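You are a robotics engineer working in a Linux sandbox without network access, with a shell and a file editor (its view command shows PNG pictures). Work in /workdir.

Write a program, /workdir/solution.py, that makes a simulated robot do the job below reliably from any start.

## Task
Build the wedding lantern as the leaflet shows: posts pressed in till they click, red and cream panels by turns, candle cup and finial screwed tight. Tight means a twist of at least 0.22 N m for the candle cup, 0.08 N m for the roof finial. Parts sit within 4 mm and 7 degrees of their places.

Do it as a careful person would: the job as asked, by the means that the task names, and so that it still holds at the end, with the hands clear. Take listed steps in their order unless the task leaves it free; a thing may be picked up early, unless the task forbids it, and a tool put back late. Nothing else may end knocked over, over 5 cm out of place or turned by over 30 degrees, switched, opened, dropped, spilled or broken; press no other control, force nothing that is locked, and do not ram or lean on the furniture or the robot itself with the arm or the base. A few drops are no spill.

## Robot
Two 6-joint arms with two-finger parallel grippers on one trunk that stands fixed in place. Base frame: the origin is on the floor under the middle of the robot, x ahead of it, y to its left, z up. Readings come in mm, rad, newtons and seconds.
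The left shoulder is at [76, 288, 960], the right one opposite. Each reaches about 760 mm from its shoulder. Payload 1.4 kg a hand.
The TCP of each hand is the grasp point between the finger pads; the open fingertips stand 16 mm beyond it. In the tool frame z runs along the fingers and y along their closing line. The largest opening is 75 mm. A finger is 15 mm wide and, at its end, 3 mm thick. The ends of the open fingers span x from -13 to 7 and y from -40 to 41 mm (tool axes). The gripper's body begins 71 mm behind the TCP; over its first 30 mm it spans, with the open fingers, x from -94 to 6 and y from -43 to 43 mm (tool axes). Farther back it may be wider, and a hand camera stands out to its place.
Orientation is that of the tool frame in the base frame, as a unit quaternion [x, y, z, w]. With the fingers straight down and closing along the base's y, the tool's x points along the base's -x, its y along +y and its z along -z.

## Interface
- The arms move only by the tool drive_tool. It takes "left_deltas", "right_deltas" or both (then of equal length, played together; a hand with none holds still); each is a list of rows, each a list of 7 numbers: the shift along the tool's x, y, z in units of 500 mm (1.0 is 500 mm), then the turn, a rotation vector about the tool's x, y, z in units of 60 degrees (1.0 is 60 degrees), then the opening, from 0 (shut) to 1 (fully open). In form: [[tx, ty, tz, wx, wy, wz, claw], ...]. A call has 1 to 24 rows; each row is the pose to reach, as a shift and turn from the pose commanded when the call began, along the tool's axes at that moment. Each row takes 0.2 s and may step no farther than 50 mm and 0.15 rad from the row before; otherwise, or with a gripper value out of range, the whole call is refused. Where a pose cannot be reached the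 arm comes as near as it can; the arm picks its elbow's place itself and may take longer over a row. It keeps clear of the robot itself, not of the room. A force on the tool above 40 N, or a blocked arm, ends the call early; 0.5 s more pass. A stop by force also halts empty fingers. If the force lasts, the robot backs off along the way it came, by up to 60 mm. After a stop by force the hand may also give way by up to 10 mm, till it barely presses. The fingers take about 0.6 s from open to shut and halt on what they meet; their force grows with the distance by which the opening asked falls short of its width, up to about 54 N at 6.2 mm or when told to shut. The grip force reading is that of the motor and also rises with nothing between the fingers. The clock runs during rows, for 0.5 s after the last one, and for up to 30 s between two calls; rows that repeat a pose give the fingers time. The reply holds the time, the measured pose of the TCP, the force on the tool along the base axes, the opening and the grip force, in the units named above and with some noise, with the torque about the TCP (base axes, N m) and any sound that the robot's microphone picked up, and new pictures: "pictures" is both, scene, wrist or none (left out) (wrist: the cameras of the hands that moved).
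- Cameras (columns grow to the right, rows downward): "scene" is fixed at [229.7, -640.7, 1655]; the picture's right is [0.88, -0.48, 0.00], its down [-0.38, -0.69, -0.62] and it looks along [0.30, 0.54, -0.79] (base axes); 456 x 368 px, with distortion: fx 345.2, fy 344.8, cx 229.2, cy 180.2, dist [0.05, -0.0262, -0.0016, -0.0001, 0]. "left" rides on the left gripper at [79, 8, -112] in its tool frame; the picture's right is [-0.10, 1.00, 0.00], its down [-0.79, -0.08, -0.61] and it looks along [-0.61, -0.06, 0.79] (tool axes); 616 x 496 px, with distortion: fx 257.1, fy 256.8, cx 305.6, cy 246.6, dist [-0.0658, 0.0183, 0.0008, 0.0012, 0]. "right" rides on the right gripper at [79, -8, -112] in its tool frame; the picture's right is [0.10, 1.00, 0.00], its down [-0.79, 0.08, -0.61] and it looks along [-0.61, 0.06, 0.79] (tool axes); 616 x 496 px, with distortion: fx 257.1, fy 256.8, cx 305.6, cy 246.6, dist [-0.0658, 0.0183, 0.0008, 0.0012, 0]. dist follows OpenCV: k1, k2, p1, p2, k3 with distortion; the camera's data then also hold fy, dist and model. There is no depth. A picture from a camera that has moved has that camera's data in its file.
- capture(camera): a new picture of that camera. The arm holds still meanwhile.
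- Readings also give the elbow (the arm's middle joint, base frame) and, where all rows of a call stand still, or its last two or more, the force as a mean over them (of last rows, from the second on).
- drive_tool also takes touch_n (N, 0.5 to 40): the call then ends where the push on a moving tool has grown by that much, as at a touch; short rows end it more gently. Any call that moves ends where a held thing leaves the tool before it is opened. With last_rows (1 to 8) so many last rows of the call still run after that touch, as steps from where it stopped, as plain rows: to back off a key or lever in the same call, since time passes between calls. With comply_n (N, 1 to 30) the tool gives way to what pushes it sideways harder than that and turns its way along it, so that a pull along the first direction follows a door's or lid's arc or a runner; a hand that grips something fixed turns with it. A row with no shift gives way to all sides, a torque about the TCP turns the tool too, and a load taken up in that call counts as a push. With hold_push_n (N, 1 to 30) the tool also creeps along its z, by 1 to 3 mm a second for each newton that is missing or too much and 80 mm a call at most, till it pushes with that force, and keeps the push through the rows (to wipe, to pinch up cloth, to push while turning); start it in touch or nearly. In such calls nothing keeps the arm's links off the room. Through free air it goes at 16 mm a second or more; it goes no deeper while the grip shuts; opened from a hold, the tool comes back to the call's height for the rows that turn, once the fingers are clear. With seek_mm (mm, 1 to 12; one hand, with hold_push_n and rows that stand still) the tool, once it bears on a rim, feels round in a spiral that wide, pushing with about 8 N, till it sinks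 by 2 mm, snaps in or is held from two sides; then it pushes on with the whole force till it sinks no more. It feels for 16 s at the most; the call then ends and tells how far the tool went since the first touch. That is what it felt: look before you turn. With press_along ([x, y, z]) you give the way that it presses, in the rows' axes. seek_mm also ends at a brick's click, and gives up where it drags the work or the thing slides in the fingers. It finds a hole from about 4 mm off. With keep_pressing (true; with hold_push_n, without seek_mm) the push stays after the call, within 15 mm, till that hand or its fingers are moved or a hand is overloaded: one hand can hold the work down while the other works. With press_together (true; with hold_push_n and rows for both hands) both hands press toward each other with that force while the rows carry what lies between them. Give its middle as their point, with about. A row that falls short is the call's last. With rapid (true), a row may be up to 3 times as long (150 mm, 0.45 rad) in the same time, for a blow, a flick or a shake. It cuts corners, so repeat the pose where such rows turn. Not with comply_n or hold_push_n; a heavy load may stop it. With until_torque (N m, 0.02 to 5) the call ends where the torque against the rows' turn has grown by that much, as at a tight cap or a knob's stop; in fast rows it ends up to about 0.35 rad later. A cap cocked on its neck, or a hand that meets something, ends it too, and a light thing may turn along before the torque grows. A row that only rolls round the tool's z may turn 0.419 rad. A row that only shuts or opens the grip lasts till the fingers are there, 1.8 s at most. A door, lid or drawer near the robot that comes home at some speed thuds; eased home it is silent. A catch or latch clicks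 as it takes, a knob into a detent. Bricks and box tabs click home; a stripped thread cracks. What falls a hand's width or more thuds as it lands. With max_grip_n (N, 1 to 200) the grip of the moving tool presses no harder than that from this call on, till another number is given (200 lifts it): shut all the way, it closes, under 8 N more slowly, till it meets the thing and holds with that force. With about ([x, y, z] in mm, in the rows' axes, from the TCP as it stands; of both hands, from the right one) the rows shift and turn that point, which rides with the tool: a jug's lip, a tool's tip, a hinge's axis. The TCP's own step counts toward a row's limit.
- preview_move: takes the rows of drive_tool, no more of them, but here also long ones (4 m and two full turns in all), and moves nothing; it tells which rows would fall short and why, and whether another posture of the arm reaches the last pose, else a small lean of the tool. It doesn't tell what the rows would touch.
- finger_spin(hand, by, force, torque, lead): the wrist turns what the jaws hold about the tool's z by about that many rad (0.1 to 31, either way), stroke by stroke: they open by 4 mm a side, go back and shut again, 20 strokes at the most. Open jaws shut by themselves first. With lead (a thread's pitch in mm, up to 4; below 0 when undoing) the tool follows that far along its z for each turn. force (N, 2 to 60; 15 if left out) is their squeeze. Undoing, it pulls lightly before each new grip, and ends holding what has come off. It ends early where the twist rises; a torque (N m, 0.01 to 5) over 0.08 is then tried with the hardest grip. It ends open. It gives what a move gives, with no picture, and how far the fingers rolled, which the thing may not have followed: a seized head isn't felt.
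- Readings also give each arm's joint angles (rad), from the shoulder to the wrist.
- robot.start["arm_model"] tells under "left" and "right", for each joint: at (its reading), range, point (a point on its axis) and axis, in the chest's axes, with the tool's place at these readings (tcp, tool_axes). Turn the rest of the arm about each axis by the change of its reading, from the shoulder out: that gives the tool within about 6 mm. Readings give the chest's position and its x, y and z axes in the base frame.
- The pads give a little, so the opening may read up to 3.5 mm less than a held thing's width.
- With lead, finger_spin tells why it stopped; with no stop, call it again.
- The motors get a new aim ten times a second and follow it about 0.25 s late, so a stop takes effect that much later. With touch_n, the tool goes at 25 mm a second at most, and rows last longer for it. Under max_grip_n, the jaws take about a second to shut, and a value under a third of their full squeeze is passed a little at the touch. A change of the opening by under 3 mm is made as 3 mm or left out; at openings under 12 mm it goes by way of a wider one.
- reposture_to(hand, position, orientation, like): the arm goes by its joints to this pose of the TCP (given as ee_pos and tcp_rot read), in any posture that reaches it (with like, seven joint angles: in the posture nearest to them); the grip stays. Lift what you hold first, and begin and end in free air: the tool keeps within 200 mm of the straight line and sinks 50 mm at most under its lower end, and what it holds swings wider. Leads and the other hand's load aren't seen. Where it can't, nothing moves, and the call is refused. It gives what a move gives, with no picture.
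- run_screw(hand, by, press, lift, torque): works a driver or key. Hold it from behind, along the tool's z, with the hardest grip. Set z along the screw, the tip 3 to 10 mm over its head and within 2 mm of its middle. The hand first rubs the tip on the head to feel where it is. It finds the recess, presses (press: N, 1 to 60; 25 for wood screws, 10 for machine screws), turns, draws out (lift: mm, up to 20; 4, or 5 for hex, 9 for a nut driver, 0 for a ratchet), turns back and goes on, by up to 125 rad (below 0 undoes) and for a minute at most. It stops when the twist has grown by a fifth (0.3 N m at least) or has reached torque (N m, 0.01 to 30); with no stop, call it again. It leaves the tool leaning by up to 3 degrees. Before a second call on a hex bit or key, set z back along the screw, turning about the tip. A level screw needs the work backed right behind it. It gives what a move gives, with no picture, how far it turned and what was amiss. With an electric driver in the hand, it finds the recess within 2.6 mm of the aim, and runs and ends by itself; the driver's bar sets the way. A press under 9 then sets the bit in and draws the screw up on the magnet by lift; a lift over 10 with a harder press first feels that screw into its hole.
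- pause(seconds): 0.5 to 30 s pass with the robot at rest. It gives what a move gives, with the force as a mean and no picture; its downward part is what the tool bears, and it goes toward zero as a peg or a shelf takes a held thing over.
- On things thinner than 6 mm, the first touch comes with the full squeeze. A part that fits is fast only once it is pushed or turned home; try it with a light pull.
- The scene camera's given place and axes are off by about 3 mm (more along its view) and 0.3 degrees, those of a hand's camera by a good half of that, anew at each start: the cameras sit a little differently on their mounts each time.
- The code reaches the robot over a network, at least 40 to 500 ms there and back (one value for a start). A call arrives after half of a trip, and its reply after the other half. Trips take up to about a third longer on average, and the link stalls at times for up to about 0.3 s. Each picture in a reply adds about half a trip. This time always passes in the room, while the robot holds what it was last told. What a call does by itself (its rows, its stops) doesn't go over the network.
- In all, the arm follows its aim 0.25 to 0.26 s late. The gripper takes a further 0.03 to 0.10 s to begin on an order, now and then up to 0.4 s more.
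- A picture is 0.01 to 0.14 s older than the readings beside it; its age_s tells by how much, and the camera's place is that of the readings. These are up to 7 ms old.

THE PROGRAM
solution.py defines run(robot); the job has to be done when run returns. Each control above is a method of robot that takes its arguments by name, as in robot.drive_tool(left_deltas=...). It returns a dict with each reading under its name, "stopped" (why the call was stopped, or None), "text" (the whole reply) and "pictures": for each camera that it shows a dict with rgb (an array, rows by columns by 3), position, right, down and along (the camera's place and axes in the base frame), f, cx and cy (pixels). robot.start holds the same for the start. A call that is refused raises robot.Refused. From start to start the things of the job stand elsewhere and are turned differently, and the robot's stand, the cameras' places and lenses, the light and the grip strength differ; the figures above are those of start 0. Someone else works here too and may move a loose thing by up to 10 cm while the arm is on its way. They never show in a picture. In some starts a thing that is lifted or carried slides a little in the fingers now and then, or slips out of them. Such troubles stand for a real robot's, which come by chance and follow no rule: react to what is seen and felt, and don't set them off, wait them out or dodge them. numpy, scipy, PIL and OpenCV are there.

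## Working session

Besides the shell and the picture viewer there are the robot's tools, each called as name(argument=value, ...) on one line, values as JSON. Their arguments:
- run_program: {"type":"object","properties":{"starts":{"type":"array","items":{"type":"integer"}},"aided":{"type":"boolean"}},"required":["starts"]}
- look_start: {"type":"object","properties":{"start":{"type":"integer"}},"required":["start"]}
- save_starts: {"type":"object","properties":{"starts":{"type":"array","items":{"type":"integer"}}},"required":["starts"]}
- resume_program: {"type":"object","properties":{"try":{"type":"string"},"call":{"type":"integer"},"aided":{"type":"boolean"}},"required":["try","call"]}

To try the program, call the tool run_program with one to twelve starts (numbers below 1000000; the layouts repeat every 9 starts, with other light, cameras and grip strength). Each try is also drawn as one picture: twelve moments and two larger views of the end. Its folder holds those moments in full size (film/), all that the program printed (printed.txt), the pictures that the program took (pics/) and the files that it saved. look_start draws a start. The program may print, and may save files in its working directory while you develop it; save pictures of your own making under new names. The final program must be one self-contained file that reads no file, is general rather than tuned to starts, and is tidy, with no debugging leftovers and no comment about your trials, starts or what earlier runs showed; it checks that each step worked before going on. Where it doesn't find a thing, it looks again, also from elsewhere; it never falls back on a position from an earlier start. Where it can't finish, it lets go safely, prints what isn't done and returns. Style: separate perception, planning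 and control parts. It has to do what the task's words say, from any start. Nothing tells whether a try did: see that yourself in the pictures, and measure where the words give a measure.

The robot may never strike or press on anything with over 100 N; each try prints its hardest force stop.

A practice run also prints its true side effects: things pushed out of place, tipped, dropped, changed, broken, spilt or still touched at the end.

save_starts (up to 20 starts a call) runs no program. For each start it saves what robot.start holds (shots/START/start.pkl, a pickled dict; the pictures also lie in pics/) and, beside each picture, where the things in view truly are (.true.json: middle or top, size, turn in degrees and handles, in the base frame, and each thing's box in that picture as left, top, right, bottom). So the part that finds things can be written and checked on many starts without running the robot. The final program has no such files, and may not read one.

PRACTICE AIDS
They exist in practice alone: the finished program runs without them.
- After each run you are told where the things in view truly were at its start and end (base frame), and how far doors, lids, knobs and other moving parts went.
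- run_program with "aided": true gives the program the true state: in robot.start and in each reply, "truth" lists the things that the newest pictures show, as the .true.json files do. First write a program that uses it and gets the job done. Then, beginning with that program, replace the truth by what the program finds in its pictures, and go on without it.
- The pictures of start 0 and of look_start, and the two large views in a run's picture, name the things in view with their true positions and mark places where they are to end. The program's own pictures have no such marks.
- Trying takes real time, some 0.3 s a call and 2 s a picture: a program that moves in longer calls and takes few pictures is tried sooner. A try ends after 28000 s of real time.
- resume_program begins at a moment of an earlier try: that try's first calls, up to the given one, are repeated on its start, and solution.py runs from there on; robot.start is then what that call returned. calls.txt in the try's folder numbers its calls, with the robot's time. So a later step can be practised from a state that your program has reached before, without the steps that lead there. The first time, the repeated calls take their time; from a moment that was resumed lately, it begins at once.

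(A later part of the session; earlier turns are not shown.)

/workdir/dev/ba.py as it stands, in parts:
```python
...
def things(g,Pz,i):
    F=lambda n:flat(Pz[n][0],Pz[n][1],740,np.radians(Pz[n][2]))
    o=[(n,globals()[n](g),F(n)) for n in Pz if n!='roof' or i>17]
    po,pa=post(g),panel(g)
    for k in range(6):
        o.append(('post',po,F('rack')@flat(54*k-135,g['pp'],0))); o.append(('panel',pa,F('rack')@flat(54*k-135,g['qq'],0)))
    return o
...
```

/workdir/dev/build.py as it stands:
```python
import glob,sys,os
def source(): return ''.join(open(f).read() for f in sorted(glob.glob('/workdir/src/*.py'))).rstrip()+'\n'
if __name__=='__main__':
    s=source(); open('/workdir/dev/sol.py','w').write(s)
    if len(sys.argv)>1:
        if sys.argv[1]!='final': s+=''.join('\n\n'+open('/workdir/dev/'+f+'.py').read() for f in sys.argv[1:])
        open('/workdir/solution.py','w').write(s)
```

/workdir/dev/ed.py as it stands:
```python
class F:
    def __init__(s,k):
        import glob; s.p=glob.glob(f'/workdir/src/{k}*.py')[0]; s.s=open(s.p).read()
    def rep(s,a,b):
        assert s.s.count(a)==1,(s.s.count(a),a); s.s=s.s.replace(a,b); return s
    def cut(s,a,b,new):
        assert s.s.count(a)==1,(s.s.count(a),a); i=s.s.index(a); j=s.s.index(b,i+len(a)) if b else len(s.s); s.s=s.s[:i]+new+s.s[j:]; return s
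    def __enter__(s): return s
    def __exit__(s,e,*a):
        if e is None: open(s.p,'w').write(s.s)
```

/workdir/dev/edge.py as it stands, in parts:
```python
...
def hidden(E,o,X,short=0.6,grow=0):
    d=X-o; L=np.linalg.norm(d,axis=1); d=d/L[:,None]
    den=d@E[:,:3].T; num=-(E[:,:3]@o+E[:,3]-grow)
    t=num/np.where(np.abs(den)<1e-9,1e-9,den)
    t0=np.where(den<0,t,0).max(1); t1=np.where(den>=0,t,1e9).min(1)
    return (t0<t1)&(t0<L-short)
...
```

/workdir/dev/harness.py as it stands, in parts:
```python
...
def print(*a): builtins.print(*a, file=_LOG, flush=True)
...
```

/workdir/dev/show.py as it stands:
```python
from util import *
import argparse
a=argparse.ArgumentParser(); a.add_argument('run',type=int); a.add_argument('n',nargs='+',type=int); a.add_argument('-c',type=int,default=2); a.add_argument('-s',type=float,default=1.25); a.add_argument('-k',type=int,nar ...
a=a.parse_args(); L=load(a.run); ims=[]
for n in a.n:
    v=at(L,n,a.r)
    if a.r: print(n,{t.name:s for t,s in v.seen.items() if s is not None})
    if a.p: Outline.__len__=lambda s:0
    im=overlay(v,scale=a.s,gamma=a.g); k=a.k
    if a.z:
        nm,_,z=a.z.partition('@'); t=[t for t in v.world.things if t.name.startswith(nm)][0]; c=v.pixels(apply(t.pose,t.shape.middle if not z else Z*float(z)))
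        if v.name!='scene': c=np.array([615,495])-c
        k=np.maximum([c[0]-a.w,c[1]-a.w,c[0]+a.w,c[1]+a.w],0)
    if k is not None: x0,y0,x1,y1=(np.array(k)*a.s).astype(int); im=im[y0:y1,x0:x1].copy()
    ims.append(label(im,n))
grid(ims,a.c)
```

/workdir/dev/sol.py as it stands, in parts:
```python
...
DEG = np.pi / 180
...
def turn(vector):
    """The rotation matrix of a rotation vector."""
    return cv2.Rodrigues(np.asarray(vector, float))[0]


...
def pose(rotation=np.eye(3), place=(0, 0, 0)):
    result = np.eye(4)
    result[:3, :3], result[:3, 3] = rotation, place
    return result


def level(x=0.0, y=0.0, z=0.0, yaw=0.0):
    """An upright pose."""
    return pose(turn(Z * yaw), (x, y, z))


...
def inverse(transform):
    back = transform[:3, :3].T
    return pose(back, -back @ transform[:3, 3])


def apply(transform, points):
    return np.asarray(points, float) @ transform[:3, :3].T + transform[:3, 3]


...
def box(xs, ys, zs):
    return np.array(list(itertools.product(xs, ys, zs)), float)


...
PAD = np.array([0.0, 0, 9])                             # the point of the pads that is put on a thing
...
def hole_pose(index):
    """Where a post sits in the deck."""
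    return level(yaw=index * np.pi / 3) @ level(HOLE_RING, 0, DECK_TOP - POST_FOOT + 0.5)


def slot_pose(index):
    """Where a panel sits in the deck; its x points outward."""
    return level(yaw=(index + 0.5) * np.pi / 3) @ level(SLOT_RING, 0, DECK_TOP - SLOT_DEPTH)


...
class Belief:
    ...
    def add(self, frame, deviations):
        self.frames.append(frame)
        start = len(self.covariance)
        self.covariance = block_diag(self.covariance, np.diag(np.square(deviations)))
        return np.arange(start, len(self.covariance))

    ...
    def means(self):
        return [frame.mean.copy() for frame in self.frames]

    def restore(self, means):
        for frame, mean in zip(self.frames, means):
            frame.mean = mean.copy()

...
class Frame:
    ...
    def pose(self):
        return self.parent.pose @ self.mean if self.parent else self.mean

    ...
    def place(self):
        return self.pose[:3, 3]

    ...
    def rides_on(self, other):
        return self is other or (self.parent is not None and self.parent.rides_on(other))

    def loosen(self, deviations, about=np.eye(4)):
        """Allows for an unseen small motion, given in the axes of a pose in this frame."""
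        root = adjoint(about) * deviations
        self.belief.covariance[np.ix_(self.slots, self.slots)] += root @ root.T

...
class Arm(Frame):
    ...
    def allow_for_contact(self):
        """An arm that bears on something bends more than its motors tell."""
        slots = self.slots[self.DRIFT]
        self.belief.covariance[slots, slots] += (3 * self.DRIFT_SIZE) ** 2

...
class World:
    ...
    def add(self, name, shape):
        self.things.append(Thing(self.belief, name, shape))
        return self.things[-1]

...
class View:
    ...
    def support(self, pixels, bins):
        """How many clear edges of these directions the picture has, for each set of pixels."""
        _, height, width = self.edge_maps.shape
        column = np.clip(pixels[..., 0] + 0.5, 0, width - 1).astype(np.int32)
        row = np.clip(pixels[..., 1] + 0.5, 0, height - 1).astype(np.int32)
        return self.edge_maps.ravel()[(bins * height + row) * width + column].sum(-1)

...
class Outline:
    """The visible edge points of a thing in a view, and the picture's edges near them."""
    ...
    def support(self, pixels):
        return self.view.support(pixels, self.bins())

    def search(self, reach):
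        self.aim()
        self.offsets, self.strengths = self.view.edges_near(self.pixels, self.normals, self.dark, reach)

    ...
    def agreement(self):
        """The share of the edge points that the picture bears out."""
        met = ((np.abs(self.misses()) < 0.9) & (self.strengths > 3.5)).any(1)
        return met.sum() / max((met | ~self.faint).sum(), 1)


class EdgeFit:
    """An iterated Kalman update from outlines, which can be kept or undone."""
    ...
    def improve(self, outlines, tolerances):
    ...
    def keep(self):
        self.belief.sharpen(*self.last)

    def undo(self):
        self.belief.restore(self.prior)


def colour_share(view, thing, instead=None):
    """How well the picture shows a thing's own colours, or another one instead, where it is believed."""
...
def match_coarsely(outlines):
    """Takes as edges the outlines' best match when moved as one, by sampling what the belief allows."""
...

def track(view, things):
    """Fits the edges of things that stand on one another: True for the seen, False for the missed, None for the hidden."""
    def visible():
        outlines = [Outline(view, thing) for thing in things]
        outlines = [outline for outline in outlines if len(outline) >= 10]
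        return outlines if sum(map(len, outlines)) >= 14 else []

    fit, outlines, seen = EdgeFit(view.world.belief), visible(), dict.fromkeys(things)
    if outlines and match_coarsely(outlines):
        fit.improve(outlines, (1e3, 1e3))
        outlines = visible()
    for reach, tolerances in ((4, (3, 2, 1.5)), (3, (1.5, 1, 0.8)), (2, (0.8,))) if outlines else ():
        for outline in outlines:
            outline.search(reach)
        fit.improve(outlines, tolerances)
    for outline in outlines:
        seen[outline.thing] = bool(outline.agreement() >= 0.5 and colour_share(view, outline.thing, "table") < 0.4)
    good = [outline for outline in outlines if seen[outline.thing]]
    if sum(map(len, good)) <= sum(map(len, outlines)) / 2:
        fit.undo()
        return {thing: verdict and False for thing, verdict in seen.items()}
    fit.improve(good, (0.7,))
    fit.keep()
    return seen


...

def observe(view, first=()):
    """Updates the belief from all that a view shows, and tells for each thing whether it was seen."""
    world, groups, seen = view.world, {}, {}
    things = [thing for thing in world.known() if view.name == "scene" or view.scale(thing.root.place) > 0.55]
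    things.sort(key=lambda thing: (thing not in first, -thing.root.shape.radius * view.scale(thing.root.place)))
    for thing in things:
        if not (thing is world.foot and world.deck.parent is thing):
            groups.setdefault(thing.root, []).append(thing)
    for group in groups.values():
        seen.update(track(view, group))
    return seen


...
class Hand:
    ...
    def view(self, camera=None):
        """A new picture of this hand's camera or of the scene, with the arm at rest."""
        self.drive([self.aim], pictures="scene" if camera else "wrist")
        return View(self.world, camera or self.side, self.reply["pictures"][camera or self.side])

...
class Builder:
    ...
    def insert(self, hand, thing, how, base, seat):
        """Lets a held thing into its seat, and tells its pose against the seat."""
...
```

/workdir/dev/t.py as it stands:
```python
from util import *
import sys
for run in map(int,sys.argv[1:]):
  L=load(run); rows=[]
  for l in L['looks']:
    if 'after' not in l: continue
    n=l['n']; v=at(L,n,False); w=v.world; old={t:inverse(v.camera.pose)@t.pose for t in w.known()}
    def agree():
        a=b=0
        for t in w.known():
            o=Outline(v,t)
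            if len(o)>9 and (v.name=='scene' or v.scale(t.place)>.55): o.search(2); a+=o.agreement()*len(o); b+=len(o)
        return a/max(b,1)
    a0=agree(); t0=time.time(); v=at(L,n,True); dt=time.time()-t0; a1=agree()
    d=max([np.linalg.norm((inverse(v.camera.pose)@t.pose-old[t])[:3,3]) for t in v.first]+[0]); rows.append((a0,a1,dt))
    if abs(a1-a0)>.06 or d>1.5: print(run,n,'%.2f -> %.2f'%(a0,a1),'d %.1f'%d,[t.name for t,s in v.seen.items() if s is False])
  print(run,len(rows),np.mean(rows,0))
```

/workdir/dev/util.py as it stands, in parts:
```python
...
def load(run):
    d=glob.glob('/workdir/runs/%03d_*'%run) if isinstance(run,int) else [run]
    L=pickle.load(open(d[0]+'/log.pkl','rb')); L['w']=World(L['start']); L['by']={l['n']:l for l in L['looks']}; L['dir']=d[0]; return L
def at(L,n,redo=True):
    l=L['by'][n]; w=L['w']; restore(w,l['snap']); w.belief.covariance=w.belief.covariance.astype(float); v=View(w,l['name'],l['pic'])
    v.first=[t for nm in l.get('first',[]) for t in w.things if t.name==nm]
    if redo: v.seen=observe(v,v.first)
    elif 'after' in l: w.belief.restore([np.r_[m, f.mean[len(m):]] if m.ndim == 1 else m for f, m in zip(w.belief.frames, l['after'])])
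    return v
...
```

```bash
cd /workdir; for r in 009 010; do echo "--- $r"; awk '/^def script\(/{f=1} f' runs/${r}_start0/solution.py | head -50; done; grep -v "look #" runs/010_start0/printed.txt | head -70; for r in 008 013 015; do awk '/^def script\(/{f=1} f' runs/${r}_start0/solution.py | head -30; done
```

```text
--- 009
def script(robot):
    b = begin(robot, (8, 'cup')); w = b.world; h = b.hands['right']
    cs = lambda: w.deck.pose @ level(0, 0, HUB_TOP)
    def look(s=1):
        w.cup.loosen(spread(.5*s, 0, 0.3*s, 0.3*s)); h.look(w.deck, w.cup); print('   seen', rel(inverse(cs()) @ w.cup.pose), 'deck yaw %.1f' % (yaw_of(w.deck.pose) / DEG), w.deck.place)
    grip = inverse(w.cup.mean); g0 = np.arctan2(-grip[0, 1], grip[1, 1]); pitch = np.arccos(-grip[2, 2]); B = bearing('right', w.deck.place)
    room = Room(w, 'right', [w.cup]); print('pitch', pitch / DEG)
    for p in (30, 35, 40, 45, 50):
        ok = [a for a in range(-90, 91, 5) if np.isfinite(room.best_pose([grip_pose(cs()[:3, 3] + Z * 25, B + a * DEG, p * DEG)], 54, 5)[0])]; print(p, ok[:1], ok[-1:])
    def tool(a, up): return level(*(cs()[:3, 3] + Z * up), B + a * DEG - g0) @ inverse(w.cup.mean)
    h.settle(tool(30, 12), w.cup.mean[:3, 3]); look(); h.settle(tool(30, 12), w.cup.mean[:3, 3]); look()
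    h.slide(tool(30, 2), 3); print(h.force()); look()
    up = (inverse(cs()) @ w.cup.pose)[2, 3]
    for k in range(12):
        h.drive([h.reading_for(tool(a, up - 2)) @ h.trim for a in range(25, -31, -5)])
        print(k, 'F', h.force(), 'M', h.reply['right_moment'], rel(inverse(cs()) @ w.cup.pose))
        w.cup.attach(w.deck); h.set_opening(52); look(2); up = (inverse(cs()) @ w.cup.pose)[2, 3]
        w.cup.attach(h.arm); w.cup.mean = inverse(grip); w.cup.attach(w.deck)
        w.cup.put(w.deck, level(0, 0, HUB_TOP + up), spread(1, 0, .5, .5))
        tl = lambda a: level(*(cs()[:3, 3] + Z * up), B + a * DEG - g0) @ grip
        h.drive([h.reading_for(tl(a)) @ h.trim for a in range(-22, 31, 7)]); h.settle(tl(30), tolerance=1, tries=2)
        h.set_opening(0); w.cup.attach(h.arm); w.cup.mean = inverse(grip)
    checkpoint(b, 'screw')
--- 010
def script(robot):
    b = begin(robot, (9, 'screw')); w = b.world; h = b.hands['right']
    cs = lambda: w.deck.pose @ level(0, 0, HUB_TOP)
    B = bearing('right', w.deck.place); up = 2.7
    def tl(a, dz=0): return grip_pose(w.cup.place * [1, 1, 0] + Z * (cs()[2, 3] + up + 21 + dz), B + a * DEG, 30 * DEG)
    w.cup.attach(w.deck); a0 = 30
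    for k in range(10):
        h.drive([h.reading_for(tl(a, -1)) @ h.trim for a in range(a0 - 7, -45, -7)]); print('M', h.reply['right_moment'], h.force())
        h.set_opening(52); a0 = 40
        h.drive([h.reading_for(tl(a)) @ h.trim for a in range(-37, 41, 7)])
        w.cup.loosen(spread(.1, 0, .1, .4)); w.deck.loosen(spread(0, 1, .2, 0)); h.look(w.deck, w.cup); up = (inverse(cs()) @ w.cup.pose)[2, 3]; print(k, 'up %.2f yaw %.2f' % (up, yaw_of(w.deck.pose) / DEG))
        h.settle(tl(40), tolerance=1, tries=2); h.set_opening(0)
        if up < 0.5: break
    checkpoint(b, 'near')
    for k in range(4):
        for a in range(30, -45, -10):
            h.slide(tl(a)); h.drive([h.aim] * 3); lag = turn_vector(h.arm.reading @ inverse(h.aim)) / DEG
            print(a, 'M', h.reply['right_moment'], 'F', h.force(), 'lag', lag, 'q', (h.arm.angles - joint_angles('right', h.aim)) / DEG)
        h.set_opening(52)
        h.drive([h.reading_for(tl(a)) @ h.trim for a in range(-37, 41, 7)])
        w.cup.loosen(spread(.1, 0, .1, .4)); w.deck.loosen(spread(0, 20, 1, 0)); h.look(w.deck, w.cup); up = (inverse(cs()) @ w.cup.pose)[2, 3]; print(k, 'up %.2f yaw %.2f' % (up, yaw_of(w.deck.pose) / DEG), [(t['centre'], t['yaw']) for t in h.reply['truth'] if t['name'] in ('lantern deck', 'candle cup')])
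        h.settle(tl(40), tolerance=1, tries=2); h.set_opening(0)
M [-0.24, 0.36, 0.09] [-6.5 -3.8  1.2]
0 up 2.72 yaw 27.86
M [-0.06, 0.2, 0.1] [-7.2 -6.5  0.6]
1 up 2.50 yaw 27.91
M [0.01, -0.02, 0.1] [-7.1 -5.7  0.2]
2 up 2.24 yaw 27.96
M [0.04, 0.22, 0.1] [-2.4 -3.1 -0.6]
3 up 1.94 yaw 27.95
M [-0.28, 0.34, 0.06] [-5.3 -4.   0.7]
4 up 1.61 yaw 28.04
M [0.04, -0.08, 0.09] [-5.  -4.6 -0.9]
5 up 1.24 yaw 28.09
M [-0.01, -0.18, 0.08] [-8.7 -5.   0.1]
6 up 0.99 yaw 28.07
M [0.38, 0.03, 0.13] [-5.7 -7.2 -1. ]
7 up 0.64 yaw 28.13
M [-0.14, 0.39, 0.16] [8.4 2.6 0.1]
8 up 0.31 yaw 28.08
== checkpoint near call 225 t 0.0 318.4
30 M [0.0, 0.19, 0.33] F [5.7 2.  0. ] lag [-0.2  0.   1.8] q [ 0.1 -0.3  0.9 -0.1 -0.6 -1.6]
20 M [-0.07, -0.08, 0.6] F [ 5.3  1.6 -0.1] lag [-0.5  0.1  3.5] q [ 0.   0.   0.3  0.6 -1.5 -3.2]
10 M [-0.09, -0.04, 0.53] F [-5.2 -1.8  0.5] lag [-0.9  0.7  3.5] q [ 0.1  0.2 -0.2  1.3 -1.5 -3.2]
0 M [0.04, 0.01, 0.6] F [3.7 0.5 1.5] lag [-0.8  0.6  3.8] q [ 0.2 -0.1  0.6  0.5 -1.6 -3.3]
-10 M [0.08, 0.11, 0.42] F [-2.8 -1.6 -0.4] lag [-0.2  1.   3. ] q [ 0.1 -0.   0.3  0.5 -1.7 -2.2]
-20 M [0.0, 0.17, 0.54] F [4.  2.6 0.3] lag [-0.1  0.9  3.6] q [ 0.  -0.3  0.8 -0.2 -2.2 -2.9]
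-30 M [0.06, -0.02, 0.6] F [-5.9 -3.4  0.2] lag [-0.2  1.2  3.8] q [ 0.1 -0.7  1.4 -0.5 -2.2 -3.2]
-40 M [-0.01, 0.31, 0.48] F [-5.5 -1.9  0.6] lag [-0.3  1.4  3.6] q [ 0.  -0.7  1.1 -0.1 -2.  -3.2]
0 up 0.54 yaw 37.53 [([588.0, -62.0, 786.0], -124.0), ([588.0, -61.0, 817.0], -147.0)]
30 M [0.0, 0.0, 0.43] F [ 2.1 -0.7  1. ] lag [-1.6  2.2  2.2] q [ 0.1  0.2  0.2  2.9 -0.3 -2.3]
   #250 drive_tool stopped in row 4 (right hand): the held thing left the tool; the commanded pose is now the measured one ['stopped in row 4 (right hand): the held thing left the tool; the commanded pose is now the measured one']
20 M [-0.02, 0.07, 0.0] F [ 0.3 -1.2 -0.1] lag [ 0.3 -0.5  0.1] q [-0.1 -0.   0.2 -0.7 -0.2 -0.2]
10 M [0.0, 0.04, 0.08] F [-11.1  -6.7   5. ] lag [-3.2  6.3  0.3] q [-0.2 -0.2 -0.1  7.5  0.2 -0.6]
0 M [0.03, 0.0, 0.05] F [-5.7 -2.6  9.6] lag [-3.2  6.4  0.7] q [-0.1 -0.6  0.6  7.2 -0.1 -0.8]
-10 M [0.01, 0.01, 0.06] F [-10.6  -4.7   6.5] lag [-3.6  6.6  0.9] q [ 0.1 -0.4  0.1  7.7 -0.  -0.9]
-20 M [-0.02, 0.02, 0.06] F [-10.8  -4.5   5.7] lag [-3.7  6.7  1.1] q [ 0.1 -0.4  0.3  7.6 -0.2 -1.1]
-30 M [-0.06, -0.01, 0.02] F [-4.1  1.   7.3] lag [-3.5  6.7  1.5] q [ 0.1 -0.7  1.1  6.8 -0.6 -1.4]
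-40 M [-0.03, 0.04, -0.01] F [-8.8 -4.2  3. ] lag [-3.4  6.3  1.4] q [ 0.  -0.6  0.9  6.3 -0.4 -1.4]
1 up 1.12 yaw 33.75 [([590.0, -61.0, 786.0], -123.0), ([590.0, -61.0, 817.0], -146.0)]
30 M [-0.02, -0.12, 0.57] F [4.8 2.2 2.1] lag [ 1.2 -1.9  4.3] q [ 0.2 -0.  -0.  -1.1 -2.5 -3.5]
20 M [-0.24, -0.31, 0.39] F [2.9 3.3 3.7] lag [ 1.1 -1.7  4. ] q [ 0.2 -0.1  0.2 -1.4 -2.4 -3.1]
10 M [-0.24, -0.33, 0.29] F [-5.4 -0.4  0.6] lag [ 0.7 -1.1  3.7] q [ 0.1  0.  -0.2 -0.7 -2.2 -2.8]
0 M [-0.18, -0.03, 0.53] F [3.1 2.8 1.6] lag [ 0.3 -1.6  4.2] q [ 0.1 -0.1 -0.  -1.4 -2.1 -3.5]
-10 M [-0.09, 0.04, 0.66] F [3.1 0.9 2.1] lag [-0.1 -1.4  4.1] q [ 0.1 -0.1  0.2 -1.5 -1.8 -3.7]
-20 M [-0.14, 0.04, 0.56] F [-4.2 -2.7  0.4] lag [-0.2 -1.3  4. ] q [ 0.1 -0.2  0.2 -1.8 -1.6 -3.7]
-30 M [-0.2, 0.11, 0.54] F [-4.  -3.2 -0.1] lag [-0.3 -1.   3.7] q [ 0.1 -0.3  0.5 -1.9 -1.3 -3.6]
-40 M [-0.1, 0.14, 0.55] F [-2.5 -2.3  1.2] lag [-0.5 -0.5  3.7] q [ 0.1 -0.1 -0.3 -1.1 -1.2 -3.7]
2 up 1.00 yaw 10.81 [([593.0, -52.0, 786.0], -171.0), ([593.0, -52.0, 817.0], 157.0)]
30 M [0.04, 0.16, 0.26] F [-1.2 -1.6 -0.6] lag [ 1.2 -2.2  2.2] q [ 0.   0.3 -0.7 -1.6 -1.3 -1.8]
20 M [0.06, -0.02, 0.57] F [6.8 1.3 2.2] lag [ 0.5 -2.6  3.5] q [ 0.  -0.3  0.5 -2.2 -1.4 -3.2]
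10 M [-0.08, 0.05, 0.62] F [3.7 0.1 1.4] lag [-0.3 -2.   4.4] q [ 0.   0.  -0.2 -1.1 -1.5 -4.3]
0 M [-0.14, 0.22, 0.66] F [ 2.3 -0.6  4.2] lag [-0.4 -1.2  3.9] q [-0.  -0.1 -0.1 -0.7 -1.4 -3.8]
-10 M [0.0, 0.11, 0.61] F [-5.7 -4.3  2.8] lag [-0.7 -0.5  3.9] q [ 0.1 -0.2 -0.1 -0.2 -1.4 -3.7]
-20 M [-0.04, 0.02, 0.6] F [-6.1 -3.6  1.4] lag [-0.7  0.   4. ] q [-0.  -0.2 -0.1 -0.  -1.6 -3.8]
-30 M [-0.15, 0.19, 0.63] F [1.5 1.4 4.7] lag [-0.7  0.3  4.6] q [-0.  -0.5  0.5 -0.5 -1.8 -4.4]
-40 M [-0.01, 0.02, 0.56] F [-5.7 -3.4  2. ] lag [-0.8  0.   3.6] q [ 0.  -0.2 -0.4 -0.2 -0.9 -3.7]
3 up 0.35 yaw 13.95 [([580.0, -45.0, 786.0], 135.0), ([581.0, -45.0, 817.0], 99.0)]
def script(robot):
    b = begin(robot, (6, 'hover')); w = b.world; h = b.hands['left']
    seat = lambda: level(*w.foot.place[:2], TABLE_Z + FOOT_TOP, 28 * DEG)
    def look(s=1):
        w.deck.loosen(spread(.5*s, 0.2, 0.3*s, 0.3*s)); b.eyes.look(h.side, w.deck, w.foot); print('   seen', rel(inverse(seat()) @ w.deck.pose))
    look()
    T = b.tool_for(h, w.deck, seat() @ level(0, 0, 46)); h.settle(T, w.deck.mean[:3, 3], 0.7, 3)
    h.slide(shifted(T, -Z * 50), 5); print('  down', rel(inverse(seat()) @ w.deck.pose), h.force()); look()
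    h.set_opening(50); w.deck.attach(w.foot); look(3)
    h.slide(shifted(h.arm.pose, Z * 40)); look()
    h.travel(b.rest_pose('left'))
    checkpoint(b, 'deck')
    h = b.hands['right']; T = grip_pose(w.deck.place + [-25, -12, 110], 25 * DEG, 32 * DEG); h.travel(T); b.eyes.look('right', w.deck)
    rng = np.random.default_rng(0)
    for k in range(16):
        h.slide(shifted(T, rng.uniform(-3, 3, 3))); b.eyes.look('right', w.deck)
    cs = lambda: w.deck.pose @ level(0, 0, HUB_TOP)
    h = b.pick(w.cup, round_grips(21), [cs()], 40, 58, sides=['right'])
    print(h.arm.width); h.slide(shifted(h.arm.pose, Z * 30), 6)
    w.cup.loosen(spread(1, 0, 0.5, 0.5)); b.eyes.look(h.side, w.cup); print(rel(w.cup.mean), h.force())
    b.carry(h, w.cup, cs, 16)
    w.cup.loosen(spread(.3, 0, 0.2, 0.2)); b.eyes.look(h.side, w.cup, w.deck); print(rel(inverse(cs()) @ w.cup.pose))
    checkpoint(b, 'cup')
def script(robot):
    b = begin(robot, (11, 'tight')); w = b.world; h = b.hands['right']
    b.table = Table(View(World(START), "scene", START["pictures"]["scene"])); b.site = plan_site(w, b.table); print(b.site)
    w.foot.loosen(spread(0,0,2,0)); w.deck.attach(None); w.foot.put(None, level(*w.deck.place[:2], TABLE_Z), spread(.1,0,2,.2)); w.deck.put(w.foot, level(0,0,30,yaw_of(w.deck.pose)), spread(.2,.5,.2,.2)); h.arm.allow_for_contact(); h.slide(shifted(h.arm.pose, Z * 30), 8); h.look(w.deck)
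    print('CANDLE'); b.install(w.candle, CANDLE, w.cup, level(z=CUP_FLOOR)); print(tr(h, 'candle'))
    checkpoint(b, 'candle')
    print('ASIDE'); b.set_aside(w.finial, FINIAL, 'right')
    checkpoint(b, 'aside')
    print('DRAG'); b.draw_near(); print(tr(h, 'deck'), rel(w.deck.pose))
    checkpoint(b, 'near')
    order = sorted(range(6), key=lambda i: -reach('right', (w.deck.pose @ hole_pose(i))[:3, 3]))
    print('POST'); b.install(w.posts[0], POST, w.deck, hole_pose(order[0]), ['right']); print(h.pressed['text']); print(tr(h, 'post'))
    checkpoint(b, 'post')
def script(robot):
    b = begin(robot, (14, 'aside')); w = b.world; h = b.hands['right']
    print('DRAG'); b.draw_near(); print(tr(h, 'deck'), rel(w.deck.pose))
    checkpoint(b, 'near')
    order = sorted(range(6), key=lambda i: -reach('right', (w.deck.pose @ hole_pose(i))[:3, 3]))
    print('POST'); b.install(w.posts[0], POST, w.deck, hole_pose(order[0]), ['right']); print(h.pressed['text']); print(tr(h, 'post'))
    checkpoint(b, 'post')
```

```bash
cd /workdir; rm -rf src_bak3; cp -r src src_bak3; cd dev; cat > /tmp/e.py <<'EOF'
from ed import F
with F('d') as f:
    f.cut('def track(view, things):','def observe(', '''def fit_edges(view, things):
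    """Moves the belief to where the outlines best meet the picture's edges; gives the fit, the outlines and a score."""
    def visible():
        outlines = [Outline(view, thing) for thing in things]
        outlines = [outline for outline in outlines if len(outline) >= 10]
        return outlines if sum(map(len, outlines)) >= 14 else []

    fit, outlines = EdgeFit(view.world.belief), visible()
    if outlines and match_coarsely(outlines):
        fit.improve(outlines, (1e3, 1e3))
        outlines = visible()
    if not outlines:
        return fit, [], 0.0
    for reach, tolerances in ((4, (3, 2, 1.5)), (3, (1.5, 1, 0.8)), (2, (0.8,))):
        for outline in outlines:
            outline.search(reach)
        fit.improve(outlines, tolerances)
    return fit, outlines, np.average([outline.agreement() for outline in outlines], weights=list(map(len, outlines)))


def track(view, things):
    """Fits things that stand on one another: True for the seen, False for the missed, None for the hidden."""
    belief, arm = view.world.belief, view.camera.parent
    fit, outlines, score = fit_edges(view, things)
    if arm and sum(map(len, outlines)) > 60 and score < 0.72 and not things[0].rides_on(arm):
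        fitted, covariance = belief.means(), belief.covariance.copy()
        fit.undo()
        arm.allow_for_contact()
        wider = fit_edges(view, things)
        if wider[2] > max(score + 0.1, 0.68):
            fit, outlines, score = wider
        else:
            belief.restore(fitted)
            belief.covariance = covariance
    seen = dict.fromkeys(things)
    for outline in outlines:
        seen[outline.thing] = bool(outline.agreement() >= 0.5 and colour_share(view, outline.thing, "table") < 0.4)
    good = [outline for outline in outlines if seen[outline.thing]]
    if sum(map(len, good)) <= sum(map(len, outlines)) / 2:
        fit.undo()
        return {thing: verdict and False for thing, verdict in seen.items()}
    fit.improve(good, (0.7,))
    fit.keep()
    return seen


def best_match(view, thing, poses, costs):
    """Of many poses near the believed one, that which the picture bears out best for its cost."""
    outline = Outline(view, thing)
    if len(outline) < 10:
        return thing.pose
    pixels = view.pixels(outline.points @ poses[:, :3, :3].transpose(0, 2, 1) + poses[:, None, :3, 3])
    return poses[(outline.support(pixels) / len(outline) - costs).argmax()]


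def follow_slip(view, thing):
    """Puts a held thing where the picture shows it best, if it has swung or slid between the pads."""
    pads = thing.parent.pose @ level(*PAD)
    held = inverse(pads) @ thing.pose
    step = 0.8 / np.linalg.norm(apply(held, thing.shape.cloud), axis=1).max()
    swings = np.arange(-round(0.4 / step), round(0.4 / step) + 1) * step
    slides = box(range(-6, 7, 2), [0], range(-16, 7))
    poses = np.repeat([pads @ pose(turn(Y * swing)) @ held for swing in swings], len(slides), 0)
    poses[:, :3, 3] += np.tile(slides @ [np.cross(pads[:3, 1], Z), pads[:3, 1], Z], (len(swings), 1))
    costs = np.add.outer((swings / 0.25) ** 2, (slides[:, 0] / 3) ** 2 + (slides[:, 2] / 10) ** 2).ravel() / 70
    thing.mean = inverse(thing.parent.pose) @ best_match(view, thing, poses, costs)
    thing.loosen(np.array([0.2 * DEG, 1.5 * step, 0.2 * DEG, 1.2, 0.1, 1.0]), inverse(thing.mean) @ level(*PAD))


def height_over_seat(view, thing):
    """How much higher than believed the picture shows a thing that stands upright, but may lean."""
    changes = box(np.arange(-3, 3.1, 0.5) * DEG, (-1, 0, 1), np.arange(-2, 16, 0.5))
    poses = np.array([thing.pose @ pose(turn(Y * lean), (0, aside, up)) for lean, aside, up in changes])
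    return best_match(view, thing, poses, 0.03 * (changes[:, 2] > 2))[2, 3] - thing.place[2]


''')
EOF
python3 /tmp/e.py; python3 build.py; python3 t.py 19 20 8; cat > /tmp/h.py <<'EOF'
import sys; sys.path.insert(0,'/workdir/dev')
from util import *
L=load(20)
for l in L['looks']:
    if len(l.get('first',[]))==2 and 'after' in l:
        v=at(L,l['n'],False); t=v.first[1]
        if t.parent is v.world.deck:
            k=min(range(6),key=lambda i:np.linalg.norm(slot_pose(i)[:3,3]-t.mean[:3,3])); 
            t.mean=slot_pose(k); t0=time.time(); print(l['n'],t.name,len(Outline(v,t)),height_over_seat(v,t),time.time()-t0)
L=load(19)
for l in L['looks']:
    if len(l.get('first',[]))==2 and 'after' in l:
        v=at(L,l['n'],False); t=v.first[1]
        if t.parent is v.world.deck:
            k=min(range(6),key=lambda i:np.linalg.norm(hole_pose(i)[:3,3]-t.mean[:3,3])); 
            t.mean=hole_pose(k); print(l['n'],t.name,len(Outline(v,t)),height_over_seat(v,t))
EOF
python3 /tmp/h.py
```

```text
19 40 [0.91 0.91 0.28]
20 511 0.62 -> 0.71 d 1.1 ['post 6', 'roof']
20 515 0.66 -> 0.78 d 1.3 ['post 6']
20 559 0.87 -> 0.87 d 1.6 []
20 593 0.77 -> 0.78 d 9.1 ['red panel 3']
20 679 0.59 -> 0.63 d 1.6 ['post 3', 'red panel 3', 'cream panel 1']
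20 80 [0.81 0.81 0.34]
8 33 0.82 -> 0.86 d 1.7 []
8 36 0.58 -> 0.85 d 1.3 []
8 38 0.40 -> 0.53 d 1.0 ['rack', 'post 1', 'post 2', 'finial']
8 40 0.44 -> 0.86 d 1.5 []
8 80 0.60 -> 0.84 d 0.9 []
8 84 0.70 -> 0.90 d 0.1 []
8 86 0.68 -> 0.57 d 2.7 ['deck']
8 25 [0.83 0.88 0.22]Traceback (most recent call last):
  File "/tmp/e.py", line 1, in <module>
    from ed import F
ModuleNotFoundError: No module named 'ed'
Traceback (most recent call last):
  File "/tmp/h.py", line 9, in <module>
    t.mean=slot_pose(k); t0=time.time(); print(l['n'],t.name,len(Outline(v,t)),height_over_seat(v,t),time.time()-t0)
                                                                               ^^^^^^^^^^^^^^^^
NameError: name 'height_over_seat' is not defined
```

```bash
cd /workdir/dev; export PYTHONPATH=/workdir/dev; python3 /tmp/e.py; python3 build.py; python3 t.py 19 20 8; python3 /tmp/h.py
```

```text
Traceback (most recent call last):
  File "/workdir/dev/t.py", line 1, in <module>
    from util import *
  File "/workdir/dev/util.py", line 1, in <module>
    from sol import *
  File "/workdir/dev/sol.py", line 13, in <module>
    import cv2
ModuleNotFoundError: No module named 'cv2'
Traceback (most recent call last):
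  File "/tmp/h.py", line 2, in <module>
    from util import *
  File "/workdir/dev/util.py", line 1, in <module>
    from sol import *
  File "/workdir/dev/sol.py", line 13, in <module>
    import cv2
ModuleNotFoundError: No module named 'cv2'
```

```bash
cd /workdir/dev; grep -c height_over_seat sol.py; python3 t.py 19 20 8; python3 /tmp/h.py
```

```text
1
19 40 [0.91 0.91 0.28]
20 511 0.62 -> 0.71 d 1.1 ['post 6', 'roof']
20 515 0.66 -> 0.78 d 1.3 ['post 6']
20 559 0.87 -> 0.87 d 1.6 []
20 593 0.77 -> 0.78 d 9.1 ['red panel 3']
20 679 0.59 -> 0.63 d 1.6 ['post 3', 'red panel 3', 'cream panel 1']
20 80 [0.81 0.81 0.36]
8 33 0.82 -> 0.86 d 1.7 []
8 36 0.58 -> 0.85 d 1.3 []
8 38 0.40 -> 0.52 d 3.6 []
8 40 0.44 -> 0.87 d 1.5 []
8 80 0.60 -> 0.84 d 0.9 []
8 84 0.70 -> 0.90 d 0.1 []
8 86 0.68 -> 0.95 d 0.8 []
8 25 [0.83 0.9  0.22]
532 red panel 1 5 0.0 0.0349273681640625
559 red panel 2 20 0.0016689837750618608 0.07163238525390625
583 red panel 3 19 -0.4999975889503503 0.06931281089782715
623 cream panel 1 21 12.497277493201864 0.059760332107543945
666 cream panel 2 20 -0.49999855065868815 0.0681147575378418
692 cream panel 3 12 15.498235645521731 0.06602716445922852
407 post 2 71 -0.4999949084775608
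428 post 3 70 -1.5036247001750098
450 post 4 71 -1.4999885225174694
474 post 5 70 0.0
497 post 6 70 -1.4999902501134557
```

```bash
cd /workdir/dev; python3 show.py 20 532 623 692 679 -s 1.1
```

```text
(no output)
```

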